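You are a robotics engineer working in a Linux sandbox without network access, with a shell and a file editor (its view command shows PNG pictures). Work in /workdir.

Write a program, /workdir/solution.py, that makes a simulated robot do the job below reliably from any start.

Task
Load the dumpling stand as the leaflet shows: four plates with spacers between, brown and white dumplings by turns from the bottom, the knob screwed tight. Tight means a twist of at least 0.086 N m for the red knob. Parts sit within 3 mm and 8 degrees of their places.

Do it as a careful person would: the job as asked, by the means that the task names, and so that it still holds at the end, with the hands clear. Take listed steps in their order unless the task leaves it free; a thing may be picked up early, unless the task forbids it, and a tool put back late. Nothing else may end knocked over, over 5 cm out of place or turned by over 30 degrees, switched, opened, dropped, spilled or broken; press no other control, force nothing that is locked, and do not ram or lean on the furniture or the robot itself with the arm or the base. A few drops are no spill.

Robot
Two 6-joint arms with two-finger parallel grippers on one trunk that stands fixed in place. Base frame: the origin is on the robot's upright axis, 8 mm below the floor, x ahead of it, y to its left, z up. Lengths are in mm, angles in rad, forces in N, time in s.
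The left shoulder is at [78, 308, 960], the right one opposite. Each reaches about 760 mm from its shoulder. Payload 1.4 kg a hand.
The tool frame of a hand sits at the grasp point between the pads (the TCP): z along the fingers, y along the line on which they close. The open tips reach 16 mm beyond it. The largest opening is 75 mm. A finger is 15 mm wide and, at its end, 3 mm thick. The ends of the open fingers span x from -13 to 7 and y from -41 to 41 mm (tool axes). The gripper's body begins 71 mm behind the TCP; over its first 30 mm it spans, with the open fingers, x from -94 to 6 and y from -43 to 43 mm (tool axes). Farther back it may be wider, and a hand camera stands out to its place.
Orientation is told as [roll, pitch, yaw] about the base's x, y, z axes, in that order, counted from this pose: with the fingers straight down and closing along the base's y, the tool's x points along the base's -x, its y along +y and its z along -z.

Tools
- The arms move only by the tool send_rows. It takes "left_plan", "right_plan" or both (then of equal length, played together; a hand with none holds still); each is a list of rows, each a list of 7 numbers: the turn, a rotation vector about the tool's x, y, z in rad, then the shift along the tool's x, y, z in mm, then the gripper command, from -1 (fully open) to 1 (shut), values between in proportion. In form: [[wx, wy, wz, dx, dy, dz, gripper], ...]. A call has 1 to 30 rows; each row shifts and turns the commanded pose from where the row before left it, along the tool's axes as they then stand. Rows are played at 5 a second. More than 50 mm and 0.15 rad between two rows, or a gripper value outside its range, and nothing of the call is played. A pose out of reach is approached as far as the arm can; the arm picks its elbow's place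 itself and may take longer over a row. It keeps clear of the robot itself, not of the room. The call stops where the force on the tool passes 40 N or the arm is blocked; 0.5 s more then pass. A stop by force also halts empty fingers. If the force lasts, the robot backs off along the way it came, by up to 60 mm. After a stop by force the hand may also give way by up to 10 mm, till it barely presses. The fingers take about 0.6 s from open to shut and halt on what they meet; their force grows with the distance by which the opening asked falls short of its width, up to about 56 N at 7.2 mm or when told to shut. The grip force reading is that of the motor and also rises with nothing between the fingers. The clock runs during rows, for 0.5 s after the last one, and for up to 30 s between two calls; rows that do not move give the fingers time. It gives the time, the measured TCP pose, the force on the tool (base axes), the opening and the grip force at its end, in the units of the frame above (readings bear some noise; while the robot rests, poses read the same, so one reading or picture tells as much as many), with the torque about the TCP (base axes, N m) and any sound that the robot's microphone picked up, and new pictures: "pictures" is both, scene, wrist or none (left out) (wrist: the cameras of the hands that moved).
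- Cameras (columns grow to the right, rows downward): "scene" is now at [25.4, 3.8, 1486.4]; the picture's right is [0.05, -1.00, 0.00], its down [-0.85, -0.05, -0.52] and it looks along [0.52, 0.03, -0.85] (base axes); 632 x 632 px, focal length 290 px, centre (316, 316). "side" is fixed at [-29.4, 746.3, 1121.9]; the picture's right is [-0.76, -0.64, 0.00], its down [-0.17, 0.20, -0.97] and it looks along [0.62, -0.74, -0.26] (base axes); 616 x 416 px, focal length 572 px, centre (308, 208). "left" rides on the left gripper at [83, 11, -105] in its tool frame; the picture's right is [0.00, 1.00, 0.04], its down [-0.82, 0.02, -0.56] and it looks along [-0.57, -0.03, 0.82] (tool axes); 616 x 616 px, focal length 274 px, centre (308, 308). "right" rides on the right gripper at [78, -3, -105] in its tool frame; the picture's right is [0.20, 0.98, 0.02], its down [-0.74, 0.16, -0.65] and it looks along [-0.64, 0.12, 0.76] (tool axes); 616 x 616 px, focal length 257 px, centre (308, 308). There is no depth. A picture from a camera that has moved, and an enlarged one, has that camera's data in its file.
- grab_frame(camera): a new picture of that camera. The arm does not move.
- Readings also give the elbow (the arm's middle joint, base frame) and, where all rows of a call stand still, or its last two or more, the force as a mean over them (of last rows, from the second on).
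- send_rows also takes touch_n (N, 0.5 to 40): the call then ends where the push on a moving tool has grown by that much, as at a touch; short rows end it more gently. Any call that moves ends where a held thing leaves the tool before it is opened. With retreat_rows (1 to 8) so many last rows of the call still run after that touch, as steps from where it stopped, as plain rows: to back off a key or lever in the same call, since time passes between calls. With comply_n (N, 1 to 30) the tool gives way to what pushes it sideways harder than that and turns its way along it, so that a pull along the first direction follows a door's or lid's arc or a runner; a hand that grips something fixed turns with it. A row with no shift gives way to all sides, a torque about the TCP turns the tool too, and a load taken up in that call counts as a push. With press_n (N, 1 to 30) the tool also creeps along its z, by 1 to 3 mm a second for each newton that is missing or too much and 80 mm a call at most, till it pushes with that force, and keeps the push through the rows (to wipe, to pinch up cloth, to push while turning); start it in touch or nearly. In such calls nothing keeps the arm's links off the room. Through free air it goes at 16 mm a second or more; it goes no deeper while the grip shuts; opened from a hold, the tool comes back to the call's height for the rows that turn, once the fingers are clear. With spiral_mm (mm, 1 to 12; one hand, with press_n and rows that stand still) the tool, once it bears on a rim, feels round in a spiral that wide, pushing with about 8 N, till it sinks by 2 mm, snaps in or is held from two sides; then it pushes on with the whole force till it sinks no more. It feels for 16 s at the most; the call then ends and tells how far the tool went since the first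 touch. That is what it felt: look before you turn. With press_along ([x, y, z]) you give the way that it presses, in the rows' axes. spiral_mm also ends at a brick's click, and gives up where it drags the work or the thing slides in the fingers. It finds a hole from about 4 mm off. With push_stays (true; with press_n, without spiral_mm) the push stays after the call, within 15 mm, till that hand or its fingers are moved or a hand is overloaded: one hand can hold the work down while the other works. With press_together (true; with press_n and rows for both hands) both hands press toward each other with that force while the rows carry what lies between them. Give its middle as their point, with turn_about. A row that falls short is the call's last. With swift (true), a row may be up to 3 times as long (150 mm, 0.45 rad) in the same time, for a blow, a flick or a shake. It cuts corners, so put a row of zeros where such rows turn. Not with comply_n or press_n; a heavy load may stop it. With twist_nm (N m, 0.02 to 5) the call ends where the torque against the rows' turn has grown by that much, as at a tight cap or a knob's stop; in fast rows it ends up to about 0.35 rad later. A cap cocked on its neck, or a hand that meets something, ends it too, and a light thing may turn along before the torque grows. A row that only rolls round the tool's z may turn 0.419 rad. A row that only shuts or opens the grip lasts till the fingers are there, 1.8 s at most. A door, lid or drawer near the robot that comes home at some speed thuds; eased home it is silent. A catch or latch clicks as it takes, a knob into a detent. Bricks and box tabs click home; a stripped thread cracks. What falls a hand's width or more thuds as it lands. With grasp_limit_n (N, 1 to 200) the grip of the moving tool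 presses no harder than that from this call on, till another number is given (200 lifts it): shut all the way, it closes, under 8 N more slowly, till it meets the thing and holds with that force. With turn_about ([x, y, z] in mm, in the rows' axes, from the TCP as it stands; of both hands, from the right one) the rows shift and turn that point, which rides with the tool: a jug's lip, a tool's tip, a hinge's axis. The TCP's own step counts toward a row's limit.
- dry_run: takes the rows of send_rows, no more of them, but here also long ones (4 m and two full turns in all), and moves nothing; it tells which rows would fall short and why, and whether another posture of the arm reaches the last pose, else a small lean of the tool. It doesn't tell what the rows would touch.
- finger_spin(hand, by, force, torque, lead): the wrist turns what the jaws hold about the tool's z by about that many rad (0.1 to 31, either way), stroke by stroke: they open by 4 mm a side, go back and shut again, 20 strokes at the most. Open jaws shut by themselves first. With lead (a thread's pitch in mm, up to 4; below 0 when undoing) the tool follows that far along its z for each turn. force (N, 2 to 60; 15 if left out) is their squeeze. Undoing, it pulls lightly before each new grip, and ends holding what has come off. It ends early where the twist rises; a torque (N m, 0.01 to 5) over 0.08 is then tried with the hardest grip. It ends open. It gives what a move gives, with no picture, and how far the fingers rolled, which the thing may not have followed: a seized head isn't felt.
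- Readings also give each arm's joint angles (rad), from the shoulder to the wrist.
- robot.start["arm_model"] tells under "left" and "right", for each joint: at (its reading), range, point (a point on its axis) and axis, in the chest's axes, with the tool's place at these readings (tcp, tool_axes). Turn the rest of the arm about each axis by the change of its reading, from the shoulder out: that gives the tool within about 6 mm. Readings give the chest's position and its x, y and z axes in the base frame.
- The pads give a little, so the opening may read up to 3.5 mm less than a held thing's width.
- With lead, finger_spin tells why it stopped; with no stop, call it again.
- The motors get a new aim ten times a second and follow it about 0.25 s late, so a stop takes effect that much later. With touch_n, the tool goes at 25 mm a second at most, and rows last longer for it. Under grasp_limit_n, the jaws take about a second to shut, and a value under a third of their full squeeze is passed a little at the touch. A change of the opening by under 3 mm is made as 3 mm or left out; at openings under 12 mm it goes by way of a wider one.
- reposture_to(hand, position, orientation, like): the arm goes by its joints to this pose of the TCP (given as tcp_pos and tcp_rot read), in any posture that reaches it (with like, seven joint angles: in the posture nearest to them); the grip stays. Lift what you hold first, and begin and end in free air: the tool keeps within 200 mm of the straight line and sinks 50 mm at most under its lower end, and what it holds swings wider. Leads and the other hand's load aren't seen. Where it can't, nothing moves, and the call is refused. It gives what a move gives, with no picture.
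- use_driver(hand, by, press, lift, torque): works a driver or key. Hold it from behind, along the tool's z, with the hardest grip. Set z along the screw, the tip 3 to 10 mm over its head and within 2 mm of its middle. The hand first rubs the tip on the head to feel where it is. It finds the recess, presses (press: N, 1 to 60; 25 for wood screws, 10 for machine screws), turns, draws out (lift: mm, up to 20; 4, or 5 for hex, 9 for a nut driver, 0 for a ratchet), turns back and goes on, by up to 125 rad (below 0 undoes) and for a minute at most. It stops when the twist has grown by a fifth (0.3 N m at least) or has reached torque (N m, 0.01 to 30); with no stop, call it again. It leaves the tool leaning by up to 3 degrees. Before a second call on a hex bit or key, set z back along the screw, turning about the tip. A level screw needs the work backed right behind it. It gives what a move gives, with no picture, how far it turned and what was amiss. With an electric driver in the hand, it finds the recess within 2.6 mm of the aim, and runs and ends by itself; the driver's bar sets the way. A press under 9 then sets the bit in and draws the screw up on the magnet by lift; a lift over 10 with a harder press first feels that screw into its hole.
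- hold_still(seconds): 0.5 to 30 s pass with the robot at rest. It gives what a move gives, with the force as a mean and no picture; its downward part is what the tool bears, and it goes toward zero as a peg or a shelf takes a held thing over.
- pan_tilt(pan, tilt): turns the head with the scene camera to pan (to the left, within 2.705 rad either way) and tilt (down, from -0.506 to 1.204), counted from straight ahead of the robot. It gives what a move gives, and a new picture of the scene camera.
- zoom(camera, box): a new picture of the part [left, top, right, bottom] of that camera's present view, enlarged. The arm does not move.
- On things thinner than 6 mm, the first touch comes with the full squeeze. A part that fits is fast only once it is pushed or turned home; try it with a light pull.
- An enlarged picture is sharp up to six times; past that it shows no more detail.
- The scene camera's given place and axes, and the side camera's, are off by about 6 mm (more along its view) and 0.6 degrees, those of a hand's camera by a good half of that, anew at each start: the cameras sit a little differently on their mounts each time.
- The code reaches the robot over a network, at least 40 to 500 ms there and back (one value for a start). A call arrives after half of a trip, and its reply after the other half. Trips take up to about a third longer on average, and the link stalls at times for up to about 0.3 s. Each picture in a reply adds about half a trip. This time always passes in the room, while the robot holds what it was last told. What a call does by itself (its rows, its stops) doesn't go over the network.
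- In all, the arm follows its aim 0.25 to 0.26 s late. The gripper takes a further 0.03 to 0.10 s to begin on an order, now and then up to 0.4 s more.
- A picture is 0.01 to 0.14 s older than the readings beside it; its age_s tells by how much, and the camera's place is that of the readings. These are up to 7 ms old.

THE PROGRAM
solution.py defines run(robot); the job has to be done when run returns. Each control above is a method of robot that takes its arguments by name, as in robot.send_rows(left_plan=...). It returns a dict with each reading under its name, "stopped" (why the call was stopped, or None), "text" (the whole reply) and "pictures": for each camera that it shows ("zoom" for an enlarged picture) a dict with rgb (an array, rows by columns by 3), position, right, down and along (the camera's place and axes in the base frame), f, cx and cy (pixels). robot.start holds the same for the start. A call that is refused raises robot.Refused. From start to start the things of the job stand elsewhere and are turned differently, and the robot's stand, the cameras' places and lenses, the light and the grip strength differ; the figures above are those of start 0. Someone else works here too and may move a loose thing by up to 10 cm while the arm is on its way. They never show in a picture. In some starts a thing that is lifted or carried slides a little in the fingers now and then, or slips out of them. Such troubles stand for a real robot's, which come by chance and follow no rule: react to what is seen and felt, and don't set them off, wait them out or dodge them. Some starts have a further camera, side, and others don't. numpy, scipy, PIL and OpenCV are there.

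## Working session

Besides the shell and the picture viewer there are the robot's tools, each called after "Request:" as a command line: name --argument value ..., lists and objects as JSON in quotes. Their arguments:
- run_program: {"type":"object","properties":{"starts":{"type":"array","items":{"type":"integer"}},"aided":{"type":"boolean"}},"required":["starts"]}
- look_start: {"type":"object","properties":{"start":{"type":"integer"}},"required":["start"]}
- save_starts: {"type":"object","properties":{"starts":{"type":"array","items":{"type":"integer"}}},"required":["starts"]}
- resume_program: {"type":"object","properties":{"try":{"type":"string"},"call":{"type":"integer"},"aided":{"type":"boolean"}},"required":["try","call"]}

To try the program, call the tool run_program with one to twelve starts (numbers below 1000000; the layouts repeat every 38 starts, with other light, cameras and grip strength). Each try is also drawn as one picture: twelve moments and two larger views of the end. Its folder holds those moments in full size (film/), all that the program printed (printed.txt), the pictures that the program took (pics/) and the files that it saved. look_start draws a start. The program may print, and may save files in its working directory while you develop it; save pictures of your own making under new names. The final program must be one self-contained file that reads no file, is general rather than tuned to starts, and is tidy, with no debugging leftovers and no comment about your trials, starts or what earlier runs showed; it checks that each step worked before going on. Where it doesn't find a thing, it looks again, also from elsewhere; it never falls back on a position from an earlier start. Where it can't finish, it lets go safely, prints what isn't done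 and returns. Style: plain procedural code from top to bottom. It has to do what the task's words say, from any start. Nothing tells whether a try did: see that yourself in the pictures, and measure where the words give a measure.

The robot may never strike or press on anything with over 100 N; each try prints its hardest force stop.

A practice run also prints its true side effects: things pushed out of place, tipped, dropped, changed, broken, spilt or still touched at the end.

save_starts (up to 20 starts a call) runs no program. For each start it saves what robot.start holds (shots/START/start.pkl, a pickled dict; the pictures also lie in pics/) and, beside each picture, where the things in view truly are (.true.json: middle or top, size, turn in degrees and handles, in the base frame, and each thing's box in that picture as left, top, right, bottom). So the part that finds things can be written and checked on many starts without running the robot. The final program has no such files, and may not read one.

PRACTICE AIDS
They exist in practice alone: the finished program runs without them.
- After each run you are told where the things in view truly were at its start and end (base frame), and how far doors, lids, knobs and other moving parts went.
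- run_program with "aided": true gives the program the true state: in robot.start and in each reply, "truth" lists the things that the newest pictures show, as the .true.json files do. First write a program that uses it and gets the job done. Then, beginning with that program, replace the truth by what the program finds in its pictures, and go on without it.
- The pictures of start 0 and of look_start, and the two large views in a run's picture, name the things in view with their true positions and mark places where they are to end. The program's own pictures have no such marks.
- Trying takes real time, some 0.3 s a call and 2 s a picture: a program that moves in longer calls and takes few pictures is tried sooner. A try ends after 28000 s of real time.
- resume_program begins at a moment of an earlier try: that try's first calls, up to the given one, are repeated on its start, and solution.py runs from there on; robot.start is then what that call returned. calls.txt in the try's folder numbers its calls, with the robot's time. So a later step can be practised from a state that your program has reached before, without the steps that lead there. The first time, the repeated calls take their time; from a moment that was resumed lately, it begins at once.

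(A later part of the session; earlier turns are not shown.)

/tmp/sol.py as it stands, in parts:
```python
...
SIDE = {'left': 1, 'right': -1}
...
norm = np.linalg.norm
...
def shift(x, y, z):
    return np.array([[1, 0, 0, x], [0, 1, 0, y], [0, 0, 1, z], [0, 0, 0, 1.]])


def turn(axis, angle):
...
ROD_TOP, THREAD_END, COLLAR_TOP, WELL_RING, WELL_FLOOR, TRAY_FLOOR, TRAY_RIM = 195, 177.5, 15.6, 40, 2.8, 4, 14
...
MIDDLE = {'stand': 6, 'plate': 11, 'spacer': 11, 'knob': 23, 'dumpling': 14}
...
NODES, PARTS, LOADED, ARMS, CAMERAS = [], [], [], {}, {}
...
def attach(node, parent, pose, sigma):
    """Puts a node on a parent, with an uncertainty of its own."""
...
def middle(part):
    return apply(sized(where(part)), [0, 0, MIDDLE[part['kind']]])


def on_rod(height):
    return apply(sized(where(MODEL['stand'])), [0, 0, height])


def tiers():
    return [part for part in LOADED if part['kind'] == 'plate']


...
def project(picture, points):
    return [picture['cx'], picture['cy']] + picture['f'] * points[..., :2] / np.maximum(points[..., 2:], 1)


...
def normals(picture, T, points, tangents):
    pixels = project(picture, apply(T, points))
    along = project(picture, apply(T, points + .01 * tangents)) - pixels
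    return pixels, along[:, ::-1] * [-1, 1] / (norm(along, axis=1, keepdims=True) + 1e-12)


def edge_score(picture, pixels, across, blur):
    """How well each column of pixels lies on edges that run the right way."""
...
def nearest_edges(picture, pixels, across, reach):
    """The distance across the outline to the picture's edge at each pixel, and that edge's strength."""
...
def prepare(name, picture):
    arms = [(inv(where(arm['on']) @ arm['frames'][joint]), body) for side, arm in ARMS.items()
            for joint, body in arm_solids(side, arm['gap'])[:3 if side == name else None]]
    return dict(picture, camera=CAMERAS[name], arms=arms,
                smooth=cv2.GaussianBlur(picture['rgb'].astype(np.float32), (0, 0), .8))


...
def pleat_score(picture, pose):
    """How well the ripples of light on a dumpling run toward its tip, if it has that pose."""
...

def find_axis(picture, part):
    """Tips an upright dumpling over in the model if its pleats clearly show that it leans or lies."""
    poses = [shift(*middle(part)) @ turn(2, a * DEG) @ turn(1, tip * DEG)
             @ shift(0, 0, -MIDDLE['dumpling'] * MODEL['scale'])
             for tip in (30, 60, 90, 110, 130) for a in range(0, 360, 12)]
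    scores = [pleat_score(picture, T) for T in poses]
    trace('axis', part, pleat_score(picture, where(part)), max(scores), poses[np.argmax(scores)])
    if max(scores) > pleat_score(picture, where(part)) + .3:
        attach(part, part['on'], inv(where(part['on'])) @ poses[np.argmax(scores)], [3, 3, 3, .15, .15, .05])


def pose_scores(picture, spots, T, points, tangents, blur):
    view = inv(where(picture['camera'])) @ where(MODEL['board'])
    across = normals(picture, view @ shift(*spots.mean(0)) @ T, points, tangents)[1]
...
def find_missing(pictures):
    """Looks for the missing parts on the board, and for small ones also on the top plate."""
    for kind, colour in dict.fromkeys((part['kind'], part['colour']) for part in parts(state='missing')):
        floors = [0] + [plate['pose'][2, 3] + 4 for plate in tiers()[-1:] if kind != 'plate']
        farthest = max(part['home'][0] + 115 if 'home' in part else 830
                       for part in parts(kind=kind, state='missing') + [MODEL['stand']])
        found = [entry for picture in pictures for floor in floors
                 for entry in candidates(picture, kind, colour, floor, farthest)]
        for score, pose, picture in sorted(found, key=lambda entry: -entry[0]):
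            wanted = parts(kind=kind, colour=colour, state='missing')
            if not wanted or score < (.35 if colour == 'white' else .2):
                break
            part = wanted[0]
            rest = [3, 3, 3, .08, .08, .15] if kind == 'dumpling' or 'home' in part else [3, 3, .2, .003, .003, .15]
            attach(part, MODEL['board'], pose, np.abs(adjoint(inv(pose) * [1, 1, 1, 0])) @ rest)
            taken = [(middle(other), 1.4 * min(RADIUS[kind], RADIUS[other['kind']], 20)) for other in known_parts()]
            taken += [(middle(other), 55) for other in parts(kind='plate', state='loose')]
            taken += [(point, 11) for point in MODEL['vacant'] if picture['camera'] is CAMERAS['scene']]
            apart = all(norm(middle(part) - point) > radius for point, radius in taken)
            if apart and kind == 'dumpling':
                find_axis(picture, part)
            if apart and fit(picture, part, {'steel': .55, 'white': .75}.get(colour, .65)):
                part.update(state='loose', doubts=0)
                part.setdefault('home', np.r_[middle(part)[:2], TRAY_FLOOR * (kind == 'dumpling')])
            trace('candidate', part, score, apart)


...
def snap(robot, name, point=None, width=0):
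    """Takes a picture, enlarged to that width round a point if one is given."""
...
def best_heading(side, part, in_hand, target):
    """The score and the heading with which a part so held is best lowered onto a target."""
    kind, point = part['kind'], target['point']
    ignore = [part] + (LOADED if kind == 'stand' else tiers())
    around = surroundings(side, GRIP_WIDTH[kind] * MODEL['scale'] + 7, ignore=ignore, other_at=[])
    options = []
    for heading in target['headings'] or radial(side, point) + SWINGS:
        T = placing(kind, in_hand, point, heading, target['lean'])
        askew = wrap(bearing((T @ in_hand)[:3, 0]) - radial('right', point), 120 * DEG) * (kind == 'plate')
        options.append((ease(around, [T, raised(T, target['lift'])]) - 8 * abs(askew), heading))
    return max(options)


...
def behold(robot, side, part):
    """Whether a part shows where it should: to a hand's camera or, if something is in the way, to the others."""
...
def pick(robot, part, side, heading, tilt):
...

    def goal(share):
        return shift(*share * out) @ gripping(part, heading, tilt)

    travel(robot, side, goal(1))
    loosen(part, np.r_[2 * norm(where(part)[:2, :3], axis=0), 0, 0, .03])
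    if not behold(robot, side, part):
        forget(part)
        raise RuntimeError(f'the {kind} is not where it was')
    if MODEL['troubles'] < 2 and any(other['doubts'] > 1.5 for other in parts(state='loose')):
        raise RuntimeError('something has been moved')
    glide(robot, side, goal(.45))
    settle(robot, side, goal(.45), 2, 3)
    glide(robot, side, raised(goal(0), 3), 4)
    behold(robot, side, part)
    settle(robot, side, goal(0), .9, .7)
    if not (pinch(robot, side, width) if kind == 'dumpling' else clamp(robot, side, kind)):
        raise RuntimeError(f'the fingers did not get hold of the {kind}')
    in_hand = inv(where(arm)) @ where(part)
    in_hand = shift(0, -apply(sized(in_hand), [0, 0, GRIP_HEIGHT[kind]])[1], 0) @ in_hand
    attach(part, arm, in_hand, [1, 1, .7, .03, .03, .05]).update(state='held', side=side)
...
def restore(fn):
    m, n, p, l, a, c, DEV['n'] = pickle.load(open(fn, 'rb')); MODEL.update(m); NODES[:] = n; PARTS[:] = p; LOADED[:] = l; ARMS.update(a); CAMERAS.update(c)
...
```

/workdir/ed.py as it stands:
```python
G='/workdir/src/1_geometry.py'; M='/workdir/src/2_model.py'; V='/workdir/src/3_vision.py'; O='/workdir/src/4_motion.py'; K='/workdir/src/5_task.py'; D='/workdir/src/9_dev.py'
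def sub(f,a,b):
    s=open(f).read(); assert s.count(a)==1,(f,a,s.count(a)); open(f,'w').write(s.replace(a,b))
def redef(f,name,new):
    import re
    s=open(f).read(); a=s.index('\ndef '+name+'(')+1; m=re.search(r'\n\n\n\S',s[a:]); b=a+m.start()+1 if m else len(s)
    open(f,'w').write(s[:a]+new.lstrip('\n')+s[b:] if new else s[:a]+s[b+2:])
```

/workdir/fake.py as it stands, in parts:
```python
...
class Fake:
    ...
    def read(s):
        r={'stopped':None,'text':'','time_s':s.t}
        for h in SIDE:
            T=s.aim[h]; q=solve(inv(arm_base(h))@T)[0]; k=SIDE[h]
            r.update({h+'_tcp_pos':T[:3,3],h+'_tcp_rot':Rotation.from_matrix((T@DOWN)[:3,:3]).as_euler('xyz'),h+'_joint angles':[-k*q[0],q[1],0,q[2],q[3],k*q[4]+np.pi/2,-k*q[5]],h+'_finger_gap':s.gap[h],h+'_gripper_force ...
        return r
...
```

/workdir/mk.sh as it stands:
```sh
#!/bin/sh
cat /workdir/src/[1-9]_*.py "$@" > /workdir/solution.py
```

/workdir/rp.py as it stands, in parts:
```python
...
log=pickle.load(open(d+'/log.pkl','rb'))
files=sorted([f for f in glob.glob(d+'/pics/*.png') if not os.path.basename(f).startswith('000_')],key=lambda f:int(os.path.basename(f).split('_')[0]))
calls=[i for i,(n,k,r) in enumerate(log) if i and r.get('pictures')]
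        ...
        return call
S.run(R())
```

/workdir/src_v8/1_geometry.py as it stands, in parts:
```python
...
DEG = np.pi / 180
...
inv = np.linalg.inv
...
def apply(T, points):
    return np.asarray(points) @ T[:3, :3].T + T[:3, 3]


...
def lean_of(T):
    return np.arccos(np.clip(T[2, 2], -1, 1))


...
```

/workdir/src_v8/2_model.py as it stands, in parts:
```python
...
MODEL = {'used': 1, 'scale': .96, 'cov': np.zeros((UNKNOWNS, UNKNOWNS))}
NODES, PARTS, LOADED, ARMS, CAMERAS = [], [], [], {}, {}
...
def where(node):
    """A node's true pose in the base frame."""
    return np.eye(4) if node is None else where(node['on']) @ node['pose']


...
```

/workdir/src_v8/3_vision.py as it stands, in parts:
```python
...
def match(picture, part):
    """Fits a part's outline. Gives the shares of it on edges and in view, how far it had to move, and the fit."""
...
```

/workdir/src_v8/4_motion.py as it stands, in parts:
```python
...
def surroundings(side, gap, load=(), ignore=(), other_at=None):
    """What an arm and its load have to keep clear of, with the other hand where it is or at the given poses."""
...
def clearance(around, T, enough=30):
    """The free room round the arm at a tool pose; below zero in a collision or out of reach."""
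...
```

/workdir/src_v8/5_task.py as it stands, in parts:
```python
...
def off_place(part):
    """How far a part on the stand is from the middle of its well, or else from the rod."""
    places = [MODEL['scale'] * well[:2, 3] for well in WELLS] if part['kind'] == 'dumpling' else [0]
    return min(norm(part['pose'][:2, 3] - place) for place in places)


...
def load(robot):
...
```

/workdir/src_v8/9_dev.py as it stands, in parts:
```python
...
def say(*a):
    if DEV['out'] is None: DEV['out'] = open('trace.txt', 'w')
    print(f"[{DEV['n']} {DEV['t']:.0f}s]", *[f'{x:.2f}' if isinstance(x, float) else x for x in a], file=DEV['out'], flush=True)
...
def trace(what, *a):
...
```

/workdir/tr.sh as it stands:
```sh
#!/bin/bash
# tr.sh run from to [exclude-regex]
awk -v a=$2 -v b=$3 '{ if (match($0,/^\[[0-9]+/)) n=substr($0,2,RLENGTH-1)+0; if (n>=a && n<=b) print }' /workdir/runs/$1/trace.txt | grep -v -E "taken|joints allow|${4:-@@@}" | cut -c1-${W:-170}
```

```bash
cd /workdir && python3 - <<'EOF'
import glob,re,numpy as np
R={'br':[],'wh':[]}
for f in glob.glob('runs/05[49]_*/trace.txt')+glob.glob('runs/04[4-9]*/trace.txt'):
    L=open(f).read().split('\n')
    for a,b in zip(L,L[1:]):
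        m=re.match(r'\[(\d+) \d+s\] axis (\w\w)\d+ (\S+) (\S+) (\d+)',a)
        if m and 'NOTE placed' in b: R[m[2]].append((float(m[3])-float(m[4]),float(m[3]),float(m[4]),int(m[5]),f[5:17],m[1]))
for k,v in R.items():
    print(k,len(v),np.percentile([x[1] for x in v],[0,1,10,50]),np.percentile([x[2] for x in v],[50,90,99,100]))
    for x in sorted(v)[:6]: print('  ',x[1:])
EOF
W=150 ./tr.sh 059_start80 770 900 "axis|seek|cand|drag|turn left|TRUTH (white|black|steamer|stand)|drive|survey|squeeze|look|settle|hover" | head -30;  W=170 ./tr.sh 059_start79 432 475 "axis|seek|cand|drag|turn left|TRUTH (black|steamer|stand)|drive|survey|squeeze|settle|hover" | head -30
```

```text
br 153 [0.12  0.574 0.872 1.13 ] [0.47  0.608 0.75  0.76 ]
   (0.12, 0.52, 30, '059_start86/', '1123')
   (0.47, 0.47, 30, '059_start80/', '287')
   (0.82, 0.73, 30, '054_start63/', '198')
   (0.67, 0.55, 30, '059_start101', '192')
   (0.84, 0.61, 90, '059_start86/', '960')
   (0.7, 0.45, 110, '054_start63/', '898')
wh 155 [1.02   1.0808 1.28   1.52  ] [0.55   0.65   0.7146 0.72  ]
   (1.09, 0.63, 30, '054_start63/', '1194')
   (1.18, 0.7, 30, '059_start90/', '1891')
   (1.18, 0.7, 30, '059_start95/', '1141')
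   (1.07, 0.59, 30, '054_start59/', '1083')
   (1.02, 0.53, 30, '059_start78/', '1060')
   (1.18, 0.68, 30, '059_start79/', '1061')
[772 1046s] TRUTH brown dumpling (549.0, -18.0, 873.0, 1, 17.0)
[772 1046s] TRUTH brown dumpling (482.0, -19.0, 875.0, 17, 41.0)
[773 1046s] TRUTH brown dumpling (549.0, -18.0, 873.0, 0, 17.0)
[773 1046s] TRUTH brown dumpling (483.0, -18.0, 876.0, 16, 40.0)
[776 1048s] TRUTH brown dumpling (549.0, -18.0, 873.0, 0, 16.0)
[776 1048s] TRUTH brown dumpling (482.0, -18.0, 876.0, 15, 39.0)
[777 1049s] TRUTH brown dumpling (549.0, -19.0, 873.0, 0, 16.0)
[777 1049s] TRUTH brown dumpling (483.0, -18.0, 876.0, 15, 39.0)
[783 1053s] TRUTH brown dumpling (549.0, -19.0, 873.0, 0, 17.0)
[783 1053s] TRUTH brown dumpling (483.0, -18.0, 875.0, 14, 39.0)
[784 1054s] TRUTH brown dumpling (549.0, -19.0, 873.0, 1, 17.0)
[784 1054s] TRUTH brown dumpling (484.0, -19.0, 876.0, 13, 38.0)
[785 1055s] TRUTH brown dumpling (483.0, -18.0, 875.0, 13, 39.0)
[786 1056s] TRUTH brown dumpling (483.0, -18.0, 875.0, 12, 39.0)
[791 1056s] TRUTH brown dumpling (483.0, -18.0, 875.0, 12, 38.0)
[792 1056s] NOTE TROUBLE the held dumpling or the stand is not where it should be 
[792 1056s] STEP 12 dumpling brown [('pl2', 3.0)]
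[800 1068s] TRUTH brown dumpling (550.0, -18.0, 872.0, 2, 17.0)
[800 1068s] TRUTH brown dumpling (469.0, -23.0, 922.0, 12, 39.0)
[802 1080s] TRUTH brown dumpling (237.0, -467.0, 1019.0, 29, -36.0)
[807 1080s] NOTE hold 15.00 [13.94  0.  ] tilt 56.49
[809 1093s] TRUTH brown dumpling (482.0, -18.0, 905.0, 12, 18.0)
[812 1096s] TRUTH brown dumpling (487.0, -16.0, 884.0, 10, 18.0)
[815 1097s] TRUTH brown dumpling (483.0, -19.0, 876.0, 8, 18.0)
[816 1098s] TRUTH brown dumpling (484.0, -19.0, 876.0, 9, 18.0)
[823 1105s] TRUTH brown dumpling (485.0, -19.0, 875.0, 8, 19.0)
[824 1106s] TRUTH brown dumpling (484.0, -19.0, 875.0, 8, 19.0)
[834 1113s] TRUTH brown dumpling (484.0, -18.0, 875.0, 8, 19.0)
[836 1115s] TRUTH brown dumpling (484.0, -18.0, 875.0, 7, 20.0)
[840 1119s] TRUTH brown dumpling (484.0, -19.0, 875.0, 7, 20.0)
[432 669s] TRUTH white dumpling (605.0, 119.0, 829.0, 2, 5.0)
[433 670s] TRUTH white dumpling (605.0, 119.0, 830.0, 1, 5.0)
[434 671s] TRUTH white dumpling (604.0, 119.0, 830.0, 0, 5.0)
[435 671s] look right sight<lower_into_well s=0.962 10 pl1:0.18/1 wh12*:1.00/0(-0.0 -0.1 0.1|0.1 -0.0) sp19:0.34/2
[436 671s] look left sight<lower_into_well s=0.962 9 pl1:0.33/0 wh11:0.40/2
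[443 678s] look right sight<lower_into_well s=0.962 10 pl1:0.27/4 wh12*:1.00/0(-0.1 -0.1 -0.0|0.1 -0.0) sp19:0.39/2
[444 678s] look left sight<lower_into_well s=0.961 9 pl1:0.34/0 wh11:0.46/1
[445 678s] look right sight<lower_into_well s=0.961 10 pl1:0.36/9(1.6 -5.0 -0.5|0.1 0.0) wh12*:1.00/0(-0.4 -0.0 -0.0|0.3 -0.0) sp19:0.36/2
[446 678s] look left sight<lower_into_well s=0.961 9 pl1:0.35/1 wh11:0.54/1
[447 678s] look right sight<lower_into_well s=0.961 10 pl1:0.40/3 wh12*:0.98/0(-0.8 -0.1 0.1|1.1 -0.0) sp19:0.36/2
[448 678s] look left sight<lower_into_well s=0.961 9 pl1:0.34/1 wh11:0.55/1
[448 678s] NOTE TROUBLE the held dumpling or the stand is not where it should be 
[448 678s] STEP 7 dumpling white [('pl1', 2.9)]
[463 702s] NOTE hold 12.56 [10.85  0.  ] tilt 47.68
[466 715s] look right sight<lower_into_well s=0.962 7 wh12*:0.99/0(0.2 -0.1 0.2|1.2 -0.4)
[467 715s] look left sight<lower_into_well s=0.962 14 wh12*:0.74/1(2.0 0.1 -0.3|0.7 -1.9)
[469 719s] look right sight<lower_into_well s=0.962 8 wh12*:0.99/0(-0.1 0.0 -0.1|0.0 -0.1) sp19:0.32/1
[470 719s] look left sight<lower_into_well s=0.962 12 wh12*:0.46/0(-0.1 -0.0 0.0|0.1 -0.2)
[473 721s] look right sight<lower_into_well s=0.962 9 pl1:0.77/9(0.3 0.2 0.7|0.0 -0.1) wh12*:0.97/0(-0.2 0.0 -0.0|0.1 0.0) sp19:0.30/6
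[474 721s] look left sight<lower_into_well s=0.962 9 
```

```bash
cd /workdir && W=130 ./tr.sh 059_start90 0 2300 "drive|look|settle|axis|seek|cand|TRUTH|squeeze|hover|drag|gap|knob turned|STEP 20|hold|dip|lowered|PLAN|final|FOUND" | sed 's/NOTE //; s/ [0-9]*s\]/]/; s/turn left/T/; s/slip //' | tr '\n' ' ' | sed 's/\(\[[0-9]*\] STEP\)/\n\1/g' | cut -c1-700; grep final runs/059_start90/trace.txt | cut -d' ' -f5- | tr '\n' ';'
```

```text
[1] STEP 0 [] 
[8] STEP 0 [] 
[28] STEP 0 plate steel [('br5', 2.0), ('br7', 2.0), ('br8', 1.3), ('br9', 2.0), ('br10', 2.0)] [75] placed True [-0.06 -0.13] 0.21 0.12 
[75] STEP 1 dumpling brown [] [85] T -12.72 0.03 [87] T 3.43 3.47 [89] T 5.01 8.48 [91] T 4.69 13.17 [93] T 0.29 13.46 [169] placed True 1.02 3.30 0.22  
[169] STEP 2 dumpling brown [] [179] T -70.00 -0.03 [181] T -70.00 -25.32 [201] T -70.00 -0.01 [203] T -24.69 -15.55 [205] T 5.23 -10.33 [207] T 8.08 -2.24 [209] T 2.52 0.28 [211] T 1.48 1.75 [224] T -10.17 0.03 [226] T 0.54 0.58 [303] placed True 2.41 3.49 0.64 REDO [365] placed True 0.74 3.31 0.13  
[365] STEP 3 dumpling brown [] [376] T -10.51 -0.01 [378] T -11.21 -11.22 [380] T -10.98 -22.19 [382] T -5.86 -28.06 [456] placed True 0.83 3.42 0.43  
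[456] STEP 4 spacer black [] [493] placed True [-0.08 -0.3 ] -0.22 0.38 
[493] STEP 5 plate steel [] [539] placed True [ 0.37 -0.05] 0.44 0.03 
[539] STEP 6 dumpling white [] [615] placed True 1.04 3.49 0.27  
[615] STEP 7 dumpling white [] [626] T -70.00 0.02 [628] T -69.82 -19.38 [630] T 5.49 -13.89 [632] T 5.48 -8.41 [634] T 5.23 -3.17 [636] T 4.77 1.59 [717] placed True 0.63 3.44 0.16  
[717] STEP 8 dumpling white [] [789] placed True 0.29 3.63 0.31  
[789] STEP 9 spacer black [] [827] placed True [ 0.46 -0.09] -0.14 0.12 
[827] STEP 10 plate steel [] [869] placed True [0.16 0.5 ] 0.43 0.10 
[869] STEP 11 dumpling brown [] [937] placed True 0.83 3.21 0.31  
[937] STEP 12 dumpling brown [] [946] T -70.00 0.00 [948] T -70.00 -20.23 [950] T 2.08 -16.92 [952] T 2.97 -13.96 [954] T 3.02 -10.93 [956] T 2.93 -8.01 [996] TEXT send_rows ['stopped in row 3 (right hand): the held thing left the tool; the commanded pose is now the measured o [1045] placed True 1.69 3.19 0.30 REDO [1108] placed True 0.28 3.22 0.20  
[1108] STEP 13 dumpling brown [] [1108] CREPT 2.56 [1117] T -70.00 0.02 [1119] T -70.00 -24.50 [1121] T -4.45 -19.85 [1123] T 6.51 -13.34 [1125] T 3.67 -9.67 [1127] T 3.21 -6.46 [1220] placed True 1.26 3.22 0.66  
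[1220] STEP 13 dumpling brown [] [1227] T 70.00 0.03 [1229] T 70.00 24.10 [1231] T 12.76 12.94 [1233] T -4.97 7.97 [1235] T -2.55 5.42 [1237] T -1.84 3.58 [1324] placed True 2.14 3.36 0.59 REDO [1412] placed True 0.37 3.32 0.37  
[1412] STEP 14 spacer black [] [1454] placed True [ 0.08 -0.55] 0.18 0.02 
[1454] STEP 15 plate steel [] [1487] placed True [0.47 0.17] 0.81 0.10 
[1487] STEP 16 dumpling white [] [1558] placed True 1.61 3.55 0.44 REDO [1621] placed True 0.14 3.52 0.28  
[1621] STEP 17 dumpling white [] [1627] T -70.00 0.02 [1629] T -70.00 -20.09 [1631] T -6.08 -19.24 [1633] T 6.32 -12.91 [1635] T 5.46 -7.45 [1637] T 4.05 -3.41 [1708] placed True 1.00 3.44 0.55  
[1708] STEP 18 dumpling white [] [1720] T -4.17 0.02 [1722] T -2.20 -2.18 [1724] T -3.30 -5.48 [1726] T -3.02 -8.50 [1728] T -2.78 -11.28 [1730] T -2.25 -13.52 [1769] TEXT send_rows ['stopped in row 3 (right hand): the held thing left the tool; the commanded pose is now the measured  [1802] placed True 2.14 3.44 0.58 REDO [1891] placed True 2.29 3.64 0.90 REDO [1966] placed True 1.41 3.37 0.31  
[1966] STEP 19 knob red [] [1998] placed True [  0.08  -0.18 181.86] 186.12 0.39 [1998] strokes right 50.00 [ 89.19 -40.81] [2291] END 20 cpu 184.55 
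pl3 True 0.00 0.77 0.30;br5 False 0.51 0.38 0.41;br8 True 0.00 0.88 0.23;br7 True 0.00 1.11 0.36;sp18 False 0.00 0.71 0.29;pl1 True 0.00 0.30 0.07;wh13 False 0.00 3.10 0.12;wh11 True 0.00 0.68 0.39;wh16 True 0.00 0.78 0.13;sp19 False 0.00 0.75 0.20;pl2 True 0.00 0.07 0.11;br10 True 0.00 2.10 0.66;br9 False 0.00 1.35 0.18;br6 True 0.00 0.11 0.61;sp20 False 0.00 0.63 0.39;pl0 True 0.00 0.34 0.13;wh15 True 0.00 2.91 0.65;wh12 True 0.00 3.17 0.82;wh14 True 0.00 1.93 1.24;kn17 True 0.00 1.05 0.65;
```

```bash
cd /workdir && cat fin3.py | head -40; W=140 ./tr.sh 059_start90 1775 1803 "axis|seek|cand|squeeze|drag|gap|TRUTH (brown|black)" | cut -c1-150 | head -70
```

```text
import pickle,glob,sys,numpy as np,re
A=[]
for pre in sys.argv[1:]:
  for d in sorted(glob.glob(f'runs/{pre}*')):
    log=pickle.load(open(d+'/log.pkl','rb'))
    m=[int(l[1:].split()[0]) for l in open(d+'/trace.txt') if 'STEP 19 ' in l]
    if not m: continue
    S={}; z0=None
    for n,k,r in log[m[0]-3:]:
        T=r.get('truth') or []
        for p in [t for t in T if 'plate' in t['name']]:
            s=max(p['size'][:2])/138; c=np.array(p['centre'])
            for t in T:
                v=np.array(t['centre'])-c
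                if 'dumpling' in t['name'] and 0<v[2]<20 and np.hypot(*v[:2])<70 and p['tilt']<2:
                    b=np.degrees(np.arctan2(v[1],v[0])); a=(b-p['yaw']-30+60)%120-60
                    z0=z0 or c[2]
                    S.setdefault((round((c[2]-z0)/46/s),round((b-p['yaw']-30)/120)%3),set()).add((np.hypot(*v[:2])-40*s,np.radians(a)*40*s,t['tilt'],v[2]))
    E=[(k,np.mean(list(v),0),len(v)) for k,v in sorted(S.items())]
    A+=[e[1] for e in E]
    print(d[5:],len(E),*['%s(%.1f %.1f T%.1f z%.1f n%d)'%(k,*e,n) for k,e,n in E if np.hypot(*e[:2])>2])
A=np.array(A); print(len(A),A.mean(0).round(2),A.std(0).round(2),np.sort(np.hypot(*A[:,:2].T))[-10:].round(1))
[1775 2332s] TRUTH white dumpling (424.0, -301.0, 803.0, 0, -119.0)
[1781 2338s] look right pick<fetch s=0.977 11 wh14*:0.96/0(-0.0 0.1 -0.2|0.4 0.0)
[1781 2338s] NOTE hold 15.00 [39.7  0. ] tilt 44.75
[1782 2343s] TRUTH white dumpling (464.0, -140.0, 956.0, 1, -79.0)
[1783 2343s] look right sight<lower_into_well s=0.977 7 wh14*:0.91/0(-0.0 -0.1 0.0|0.4 0.0)
[1784 2343s] look left sight<lower_into_well s=0.977 6 wh14*:0.91/1(0.4 -0.1 0.2|0.1 -0.2)
[1785 2346s] TRUTH white dumpling (464.0, -142.0, 930.0, 1, -79.0)
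[1786 2346s] look right sight<lower_into_well s=0.977 8 wh14*:0.99/0(-0.0 0.0 -0.1|0.2 -0.0)
[1787 2346s] look left sight<lower_into_well s=0.977 6 wh14*:1.00/0(0.3 -0.1 0.1|0.4 -0.1)
[1788 2348s] TRUTH white dumpling (466.0, -141.0, 928.0, 1, -79.0)
[1789 2349s] TRUTH white dumpling (464.0, -142.0, 927.0, 1, -79.0)
[1790 2350s] TRUTH white dumpling (501.0, -84.0, 926.0, 0, 133.0)
[1791 2351s] TRUTH white dumpling (501.0, -85.0, 927.0, 0, 133.0)
[1791 2351s] TRUTH steamer plate (467.0, -102.0, 917.0, 0, 117.0)
[1792 2352s] TRUTH white dumpling (501.0, -85.0, 926.0, 0, 133.0)
[1792 2352s] TRUTH white dumpling (464.0, -142.0, 926.0, 1, -78.0)
[1793 2353s] TRUTH white dumpling (465.0, -142.0, 927.0, 1, -78.0)
[1793 2353s]  settle lower_into_well<set_in right 6 [ 0.04  0.09 -0.07]
[1795 2354s] look right sight<lower_into_well s=0.977 9 wh14*:0.98/0(-0.0 0.1 -0.0|0.0 -0.0)
[1796 2354s] look left sight<lower_into_well s=0.977 6 wh14*:1.00/0(0.3 -0.1 0.1|0.0 -0.1)
[1796 2354s] NOTE hover [-0.11  0.31  0.31]
[1797 2356s] TRUTH white dumpling (502.0, -88.0, 928.0, 3, 129.0)
[1797 2356s] TRUTH white dumpling (460.0, -144.0, 924.0, 3, -91.0)
[1797 2356s] TRUTH steamer plate (467.0, -103.0, 917.0, 3, 111.0)
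[1798 2359s] TRUTH white dumpling (502.0, -87.0, 926.0, 0, 128.0)
[1798 2359s] TRUTH white dumpling (459.0, -143.0, 926.0, 0, -90.0)
[1798 2359s] TRUTH steamer plate (467.0, -102.0, 917.0, 0, 111.0)
[1800 2362s] look left inspect<set_in s=0.977 11 br8:0.38/2
[1801 2362s] look right inspect<set_in s=0.977 11 
[1802 2362s] NOTE placed True 2.14 3.44 0.58 REDO
```

```bash
cd /workdir && cat rel.py | head -30; python3 - <<'EOF'
import pickle,numpy as np
np.set_printoptions(precision=3,suppress=True,linewidth=200)
l=pickle.load(open('runs/059_start90/log.pkl','rb'))
for i in list(range(1792,1799))+list(range(1881,1888)):
    n,k,r=l[i]
    if 'right_tcp_pos' in r: print(i,n,r['right_tcp_pos'],r['right_joint angles'],r['right_finger_gap'],r['right_ft_force'],np.array(k.get('right_plan',[[0]*7])).sum(0)[3:6])
EOF
```

```text
import sys,glob,re; sys.path.insert(0,'/tmp')
from sol import *
R=[]
for d in sorted(sum((glob.glob(f'runs/{p}*') for p in sys.argv[1:]),[])):
    res=None
    for l in open(d+'/trace.txt'):
        m=re.search(r'settle (?:set_in|lower_into)\S* (\w+) (\d+) \[(.*)\]',l)
        if m: res=np.array(m[3].split(),float); na=int(m[2])
        m=re.search(r'NOTE hold \S+ \[(.*)\] tilt (\S+)',l)
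        if m: h=float(m[1].split()[0])*DEG
        m=re.search(r'TRUTH \w+ dumpling \((.*)\)',l)
        m=re.match(r'\[(\d+) \d+s\] STEP (\d+) \w',l)
        if m and res is not None:
            restore(d+'/c%04d.pkl'%int(m[1]))
            p=([q for q in parts(kind='dumpling',state='loose') if q['on'] is tiers()[-1]] or LOADED)[-1]
            if p['kind']=='dumpling':
                e=min((where(p)[:3,3]-well_point(p['on'],i) for i in range(3)),key=norm)
                k=len(LOADED)-(p['state']=='placed')
                Rz=turn(2,-h)[:3,:3]
                R.append([k//5,k%5,na,*(Rz@-res),*(Rz@e)[:2],lean_of(where(p['on']))/DEG])
            res=None
R=np.array(R)
for name,s in (('first t0',(R[:,1]==1)&(R[:,0]==0)),('first',(R[:,1]==1)&(R[:,0]>0)),('2nd',R[:,1]==2),('3rd',R[:,1]==3)):
    A=R[s]; D=A[:,6:8]-A[:,3:5]
    print(name,len(A),'res',A[:,3:6].mean(0),A[:,3:6].std(0),'final',A[:,6:8].mean(0),A[:,6:8].std(0),'diff',D.mean(0),D.std(0),'corr z',np.corrcoef(A[:,5],D[:,0])[0,1].round(2))
r=np.hypot(*R[:,6:8].T); print([(t,(r>t).mean().round(3)) for t in (1,1.2,1.4,1.6,2)])
for lo,hi in((-3,-.6),(-.6,0),(0,.6),(.6,3)):
    s=(R[:,5]>lo)&(R[:,5]<=hi); print(lo,s.sum(),(R[s,6:8]-R[s,3:5]).std(0))
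for n in range(5):
    s=np.minimum(R[:,2],4)==n; print(n,s.sum(),(R[s,6:8]-R[s,3:5]).std(0))
1792 send_rows [456.1, -140.9, 948.4] [0.298, 0.08, 0.0, 2.068, 0.166, 1.279, -0.298] 32.5 [-0.4, 0.9, -0.6] [-5.241 -1.815  0.746]
1793 send_rows [456.8, -140.9, 948.7] [0.298, 0.08, 0.0, 2.068, 0.162, 1.279, -0.298] 32.5 [-0.6, 0.1, -1.6] [-0.521  0.317  0.174]
1794 send_rows [456.7, -140.7, 948.6] [0.298, 0.08, 0.0, 2.068, 0.161, 1.279, -0.297] 32.5 [0.1, 0.1, -0.7] [ 2.63   0.438 -0.389]
1797 send_rows [456.9, -141.0, 948.7] [0.298, 0.08, 0.0, 2.068, 0.161, 1.281, -0.297] 41.6 [-0.5, -0.5, 0.2] [0. 0. 0.]
1798 send_rows [427.4, -166.0, 994.7] [0.25, -0.096, 0.0, 2.056, 0.358, 1.248, -0.332] 41.3 [-0.3, 1.0, -1.2] [-14.798  -2.608 -62.961]
1882 send_rows [446.8, -137.4, 953.1] [0.358, -0.002, 0.0, 2.182, 0.038, 1.438, -0.126] 33.0 [-0.1, -0.3, -0.1] [-5.566 -1.67   0.615]
1883 send_rows [446.7, -137.0, 953.1] [0.358, -0.002, 0.0, 2.183, 0.038, 1.436, -0.126] 33.0 [0.2, 0.1, 0.2] [ 4.138  1.259 -0.595]
1886 send_rows [446.9, -137.0, 953.3] [0.36, -0.002, 0.0, 2.182, 0.037, 1.438, -0.126] 42.1 [1.2, 0.7, -0.3] [0. 0. 0.]
1887 send_rows [411.0, -159.1, 999.1] [0.332, -0.213, 0.0, 2.183, 0.248, 1.421, -0.14] 42.1 [-0.1, 1.0, -1.1] [-13.901  -1.708 -63.042]
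```

```bash
cd /workdir && python3 - <<'EOF'
import cv2,numpy as np
ims=[cv2.imread(f'runs/059_start90/o{n}.jpg') for n in (1795,1796)]
cv2.imwrite('/tmp/m.png',np.hstack([cv2.resize(i,(616,616)) for i in ims]))
EOF
```

```text
(no output)
```

View /tmp/m.png

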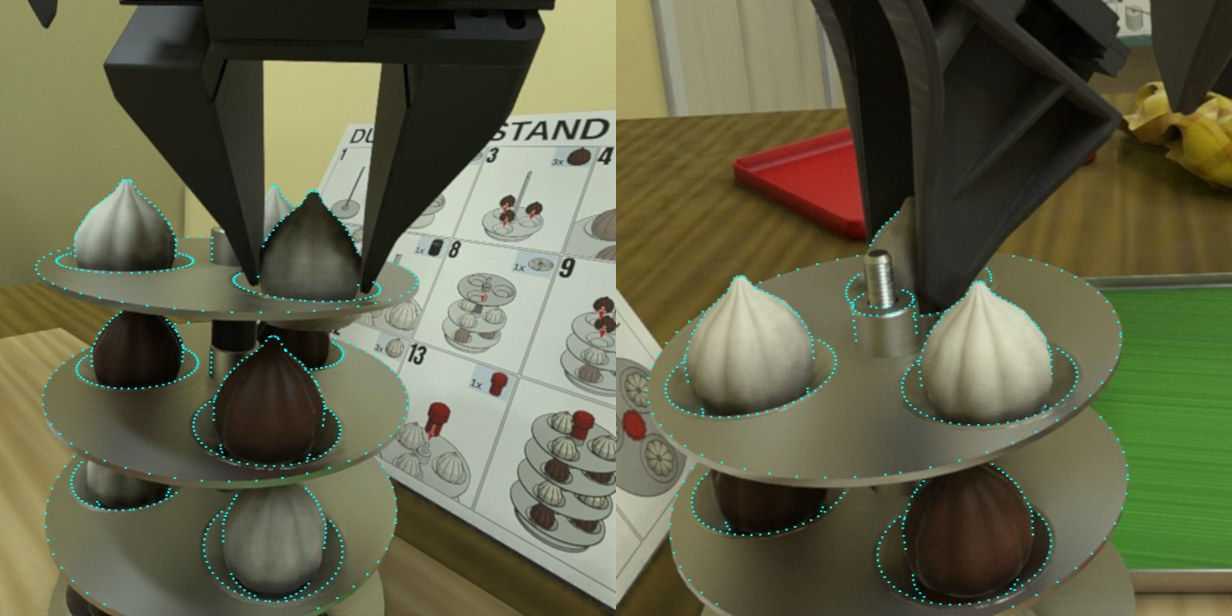

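```bash
cd /workdir && nproc && sed -i 's/^S.run(R())/if len(sys.argv)>3: exec(open(sys.argv[3]).read(),S.__dict__)\nS.run(R())/' rp.py && cat > /tmp/h1.py <<'EOF'
cv2.setNumThreads(1)
cv2.imwrite=lambda *a:None
_lg=let_go
def let_go(robot, side, rest=None):
    f=sys._getframe(1)
    if f.f_code.co_name=='lower_into_well':
        part,plate=f.f_locals['part'],f.f_locals['plate']; arm=ARMS[side]
        tips=np.array([(x,s*(arm['gap']/2+4.5+3),16) for x in (7,-5) for s in (1,-1)])
        z=apply(inv(where(plate))@where(arm),tips)[:,2]-11*MODEL['scale']
        around=surroundings(side,arm['gap']+9,ignore=[part])
        say('REL',side,len(LOADED),float(z.min()),float(np.sort(z)[1]),float(clearance(around,where(arm))),float(off_place(part)),float(180-lean_of(where(arm))/DEG),float(lean_of(where(plate))/DEG))
    _lg(robot,side,rest)
EOF
export OMP_NUM_THREADS=1 OPENBLAS_NUM_THREADS=1; (for s in 90 77 78 79 80 84 89 95 99 101 103; do echo 059_start$s; done; for s in 58 59 60 61 62 63 64 65 40 41; do echo 054_start$s; done) | xargs -P $(nproc) -I{} sh -c 'python3 -u rp.py {} 99999 /tmp/h1.py | tail -1' | tr '\n' ' '
```

```text
2
Still running in the background as job /tmp/bash_jobs.1000/2bbfb457ca9e (pid 15977).
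```

```bash
cd /workdir && cat > rel2.py <<'EOF'
import glob,re,sys,numpy as np
np.set_printoptions(precision=2,suppress=True,linewidth=200)
A=[]
for f in sorted(glob.glob(sys.argv[1])):
    R=[];c=None
    for l in open(f):
        w=l.split()
        if 'NOTE hover' in l: hz=float(l.split('[')[-1].strip(']\n').split()[2])
        if len(w)>3 and w[2]=='REL': c=[int(w[0][1:])]+[float(x) for x in w[4:]]+[hz]
        if c and 'NOTE placed' in l: R.append(c+[float(w[5])]); c=None
    R=np.array(R); A+=list(R)
    if len(R): print(f[7:-10],len(R),'tip',R[:,2].round(1),'\n   err',R[:,-1].round(1))
A=np.array(A)
for lo,hi in ((-9,0),(0,1),(1,2),(2,3),(3,4),(4,9)):
    s=(A[:,2]>lo)&(A[:,2]<=hi); print(lo,s.sum(),A[s,-1].mean().round(2),(A[s,-1]>1.4).mean().round(2))
EOF
python3 rel2.py '/tmp/rp059*/trace.txt' 2>/dev/null; W=150 ./tr.sh 059_start101 1090 1108 "axis|seek|cand|squeeze|gap|TRUTH (brown|black|white)" | cut -c1-190 | head -50
```

```text
059_start77 12 tip [2.9 1.3 3.4 4.2 2.  4.7 4.2 2.6 4.4 3.6 1.9 1.4] 
   err [1.2 0.4 1.3 1.3 0.3 0.4 0.4 0.8 0.2 0.2 0.4 0.1]
059_start78 12 tip [2.2 3.2 3.5 2.  3.1 3.7 3.5 1.7 2.2 2.5 2.3 2.7] 
   err [1.  0.4 0.8 1.  0.9 1.2 0.9 0.6 0.2 0.5 0.5 0.4]
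059_start79 12 tip [3.  2.2 4.1 1.9 2.4 2.7 2.2 3.6 2.7 2.5 1.9 3.4] 
   err [0.2 0.4 1.  0.3 0.6 0.4 0.9 0.3 0.5 0.6 0.2 0.6]
059_start80 12 tip [1.3 1.4 1.3 2.8 1.4 3.  2.6 2.1 2.4 2.3 2.2 1.3] 
   err [0.3 0.3 0.5 0.5 0.8 0.4 0.4 1.  0.5 0.6 0.3 0.5]
059_start90 19 tip [2.8 1.2 3.1 3.1 2.3 2.6 2.3 2.3 2.3 3.4 1.4 3.  2.7 3.  2.3 2.8 1.6 4.1 1.5] 
   err [1.  2.4 0.7 0.8 1.  0.6 0.3 0.8 1.7 0.3 1.3 2.1 0.4 1.6 0.1 1.  2.1 2.3 1.4]
-9 0 nan nan
0 0 nan nan
1 17 0.75 0.18
2 31 0.72 0.1
3 13 0.68 0.0
4 6 0.93 0.17
[1092 1528s] look right pick<set_aside s=0.982 7 kn17*:0.97/0(-0.2 -0.0 -0.3|0.2 -0.0)
[1095 1538s] look right set_down<set_aside s=0.982 10 kn17*:0.94/0(0.1 -0.1 -0.2|0.6 0.0)
[1096 1540s] TRUTH steamer plate (478.0, -217.0, 918.0, 4, 102.0)
[1097 1542s] TEXT send_rows ['the right forearm leant on something, up to 6 N']
[1097 1542s] TRUTH steamer plate (478.0, -217.0, 918.0, 4, 104.0)
[1097 1542s] TRUTH steamer plate (478.0, -216.0, 872.0, 0, -139.0)
[1098 1542s] TEXT send_rows ['the right forearm leant on something, up to 5 N']
[1098 1542s] TRUTH steamer plate (478.0, -217.0, 918.0, 4, 105.0)
[1099 1544s] TEXT send_rows ['the right forearm leant on something, up to 6 N']
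[1099 1544s] TRUTH steamer plate (478.0, -217.0, 918.0, 4, 106.0)
[1101 1546s] TEXT send_rows ['the right forearm leant on something, up to 4 N']
[1101 1546s] TRUTH steamer plate (478.0, -217.0, 918.0, 5, 105.0)
[1101 1546s]  settle set_down<set_aside right 5 [-0.18  1.1  -0.27]
[1102 1547s] TEXT send_rows ['the right forearm leant on something, up to 6 N']
[1102 1547s] TRUTH steamer plate (478.0, -217.0, 918.0, 5, 108.0)
[1102 1547s] TRUTH steamer plate (479.0, -217.0, 782.0, 0, -21.0)
[1102 1547s] TRUTH steamer plate (478.0, -216.0, 872.0, 1, -139.0)
[1103 1548s] TEXT send_rows ['the right forearm leant on something, up to 6 N']
[1104 1550s] TEXT send_rows ['the right forearm leant on something, up to 6 N']
[1104 1550s] TRUTH steamer plate (478.0, -217.0, 918.0, 5, 109.0)
[1104 1550s] TRUTH steamer plate (478.0, -216.0, 872.0, 1, -138.0)
[1105 1552s] TEXT send_rows ['the right forearm leant on something, up to 6 N']
[1105 1552s] TRUTH steamer plate (478.0, -216.0, 917.0, 1, 110.0)
[1105 1552s] TRUTH steamer plate (478.0, -217.0, 872.0, 1, -138.0)
```

```bash
cd /workdir && kill -- -$(cat /tmp/bash_jobs.1000/2bbfb457ca9e/pid); cat > /tmp/e.py <<'EOF'
from ed import *
sub(K,"    ignore = [part] + (LOADED if kind == 'stand' else tiers())\n","    ignore = [part] + (LOADED if kind == 'stand' else tiers() if point[2] > on_rod(COLLAR_TOP)[2] else [])\n")
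redef(V,'find_axis','''
def find_axis(picture, part):
    """Turns a dumpling in the model if its pleats clearly show that it stands or lies otherwise. Gives whether so."""
    poses = [shift(*middle(part)) @ turn(2, a * DEG) @ turn(1, tip * DEG)
             @ shift(0, 0, -MIDDLE['dumpling'] * MODEL['scale'])
             for tip, a in [(0, 0), *itertools.product((30, 60, 90, 110, 130), range(0, 360, 12))]]
    scores = [pleat_score(picture, T) for T in poses]
    trace('axis', part, pleat_score(picture, where(part)), max(scores), poses[np.argmax(scores)])
    otherwise = max(scores) > pleat_score(picture, where(part)) + .3
    if otherwise:
        attach(part, part['on'], inv(where(part['on'])) @ poses[np.argmax(scores)], [3, 3, 3, .15, .15, .05])
    return otherwise
''')
sub(V,"            if apart and kind == 'dumpling':\n","            if apart and kind == 'dumpling' and 'home' in part:\n")
sub(K,"""        raise RuntimeError(f'the {kind} is not where it was')
""","""        raise RuntimeError(f'the {kind} is not where it was')
    if kind == 'dumpling' and find_axis(snap(robot, side, middle(part), 200), part):
        behold(robot, side, part)
        raise RuntimeError('the dumpling does not lie as it seemed to')
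""")
EOF
PYTHONPATH=. python3 /tmp/e.py; ./mk.sh; cp solution.py /tmp/sol.py; cat > /tmp/t.py <<'EOF'
import sol,glob
from sol import *
sol.trace=lambda *a:None
rows=[]
for s in (90,77,80,101):
    d=f'/workdir/runs/059_start{s}'; restore(sorted(glob.glob(d+'/c*.pkl'))[12]); log=pickle.load(open(d+'/log.pkl','rb')); row=[]
    for side in SIDE:
        p=log[0][2]['pictures'][side]; im=cv2.imread(f'{d}/pics/000_{side}.png'); gap=log[0][2][side+'_finger_gap']
        for sg in (1,-1):
            px=project(p,apply(inv(CAMERAS[side]['pose']),[(x,sg*(gap/2+y),16) for x in (7,-5) for y in (0,3)]))
            c=px.mean(0).astype(int); k=5; t=cv2.resize(im[c[1]-25:c[1]+25,c[0]-25:c[0]+25],None,fx=k,fy=k,interpolation=cv2.INTER_CUBIC)
            for u in px: cv2.circle(t,tuple(((u-c+25)*k).astype(int).tolist()),2,(0,255,0),-1)
            row.append(t)
    rows.append(np.hstack(row))
cv2.imwrite('/tmp/m.png',np.vstack(rows))
EOF
cd /tmp; python3 t.py
```

```text
(no output)
```

View /tmp/m.png

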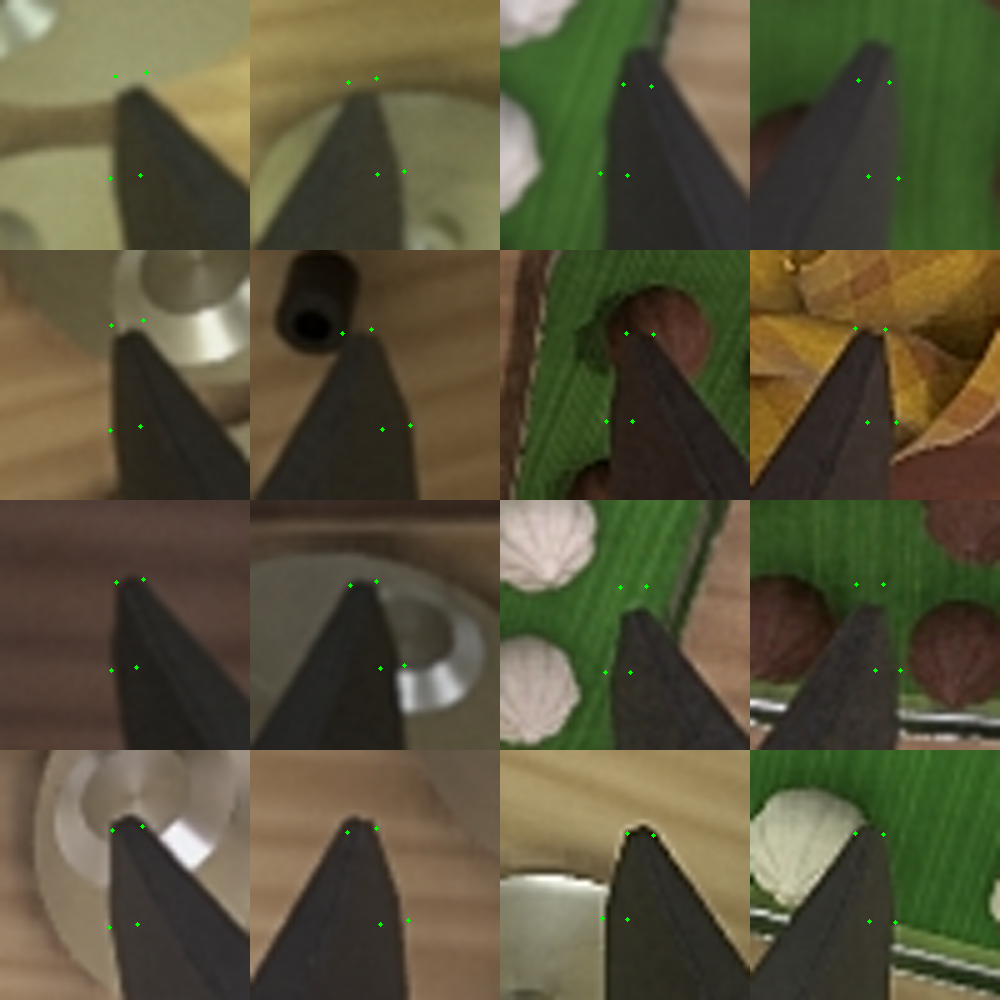

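```bash
cd /tmp && cat > /tmp/t.py <<'EOF'
import sol,glob
from sol import *
sol.trace=lambda *a:None
TIP=np.array([(-3,0,16),(5,0,16),(7,.6,16),(7,2.4,16),(7,3.7,14),(7,14.6,-16)],float)
def geo(gap):
    P=[];Tn=[]
    for sg in (1,-1):
        c=(TIP+[0,gap/2,0])*[1,sg,1]
        for a,b in zip(c[::2],c[1::2]): P.append(np.linspace(a,b,8)); Tn.append(np.tile((b-a)/norm(b-a),(8,1)))
    return np.vstack(P),np.vstack(Tn)
OFF=[];Z=[]
for d in sorted(glob.glob('/workdir/runs/059_*')+glob.glob('/workdir/runs/054_*')):
    cs=sorted(glob.glob(d+'/c*.pkl')); restore(cs[2]); log=pickle.load(open(d+'/log.pkl','rb'))
    files=sorted([f for f in glob.glob(d+'/pics/*.png') if not os.path.basename(f).startswith('000_')],key=lambda f:int(os.path.basename(f).split('_')[0]))
    calls=[i for i,(n,k,r) in enumerate(log) if i and r.get('pictures')]; fn=dict(zip(calls,files)); out=[]
    for side in SIDE:
        pics=[prepare(side,dict(log[i][2]['pictures'][side],rgb=cv2.imread(fn[i])[...,::-1].copy())) for i in calls if i<=28 and side in log[i][2]['pictures']]
        P,Tn=geo(75); T=inv(CAMERAS[side]['pose']); across=normals(pics[0],T,P,Tn)[1]; rays=apply(T,P); best=np.zeros(3)
        for blur,step,n in ((1.5,.8,12),(.7,.15,8)):
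            moves=best+step*np.array(list(itertools.product(range(-n,n+1),repeat=3)))
            sc=sum(edge_score(p,project(p,rays[:,None]+moves),across,blur) for p in pics)/len(pics); best=moves[sc.argmax()]
        px=project(pics[0],rays+best); o=np.median([nearest_edges(p,px,across,3)[0] for p in pics],0)*np.repeat([1,-1],24)
        OFF.append(o.reshape(2,24)); Z.append(best); out+=[best,round(sc.max(),2)]
    print(d[-11:],*out)
OFF=np.vstack(OFF); print(OFF.mean(0)); print(OFF.std(0)); print(np.mean(Z,0),np.std(Z,0), np.sqrt(np.diag(MODEL['cov'])[CAMERAS['left']['at']]))
EOF
python3 t.py
```

```text
054_start25 [-1.1  -1.45  0.6 ] 0.5 [ 0.15 -1.15 -0.3 ] 0.49
054_start40 [-0.15  1.9  -1.5 ] 0.45 [ 0.    0.8  -0.95] 0.45
054_start41 [0.65 2.7  0.15] 0.53 [1.1 0.  1.9] 0.47
054_start45 [ 1.3   3.05 -0.15] 0.56 [-0.95  0.95  1.1 ] 0.56
054_start58 [-0.5  -0.15 -0.05] 0.51 [-0.5  -0.5  -1.65] 0.54
054_start59 [ 0.5   2.05 -0.95] 0.43 [ 0.   0.  -0.8] 0.51
054_start60 [0.8 1.1 2.7] 0.49 [-0.15  2.55  1.6 ] 0.47
054_start61 [-1.25 -1.9  -0.2 ] 0.52 [ 0.65 -1.6   0.45] 0.45
054_start62 [0.3 2.4 0.3] 0.49 [0.15 2.55 0.3 ] 0.47
054_start63 [-1.3 -2.9  1.9] 0.5 [-0.15 -0.8   0.3 ] 0.51
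054_start64 [-0.3   0.15  0.  ] 0.49 [ 0.3   1.1  -0.95] 0.48
054_start65 [ 0.5   2.4  -2.55] 0.52 [ 0.   -0.15 -1.95] 0.53
59_start101 [ 0.   -2.1  -0.15] 0.52 [-0.65  0.95 -1.1 ] 0.49
59_start103 [ 0.8  2.7 -3.4] 0.54 [ 0.5  -0.95 -0.95] 0.49
059_start77 [1.1  0.45 1.8 ] 0.51 [0.5  1.4  0.15] 0.52
059_start78 [ 0.95  4.95 -1.6 ] 0.5 [ 1.75 -1.75  1.9 ] 0.43
059_start79 [ 0.5   1.75 -0.5 ] 0.57 [0.   0.8  0.15] 0.44
059_start80 [-0.3  -0.65 -0.65] 0.47 [ 0.45  1.6  -1.45] 0.5
059_start84 [ 0.35  2.55 -0.9 ] 0.48 [ 0.3  0.5 -1.1] 0.52
059_start86 [ 0.65  3.5  -0.85] 0.51 [1.95 0.3  1.15] 0.48
059_start89 [ 0.35  0.6  -1.1 ] 0.52 [ 0.45  0.   -0.35] 0.51
059_start90 [-0.65 -0.95  1.4 ] 0.48 [-0.3  -4.35  0.65] 0.5
059_start95 [ 0.8   4.3  -0.35] 0.54 [-0.15  2.4  -1.1 ] 0.6
059_start99 [-1.9 -4.   0.8] 0.49 [ 1.1  -3.85  0.65] 0.48
[-0.05 -0.15 -0.17 -0.17 -0.16 -0.16 -0.14 -0.06  0.19  0.13  0.08  0.03  0.   -0.01  0.01  0.05  1.1   2.18 -0.03  0.15  0.04  0.11 -0.02 -0.01]
[0.22 0.21 0.22 0.23 0.22 0.24 0.24 0.24 0.35 0.36 0.36 0.36 0.36 0.37 0.36 0.37 0.35 0.84 1.38 1.01 1.04 0.83 0.94 0.9 ]
[ 0.18  0.48 -0.16] [0.76 2.07 1.23] [0.74 1.73 1.03 0.   0.   0.  ]
```

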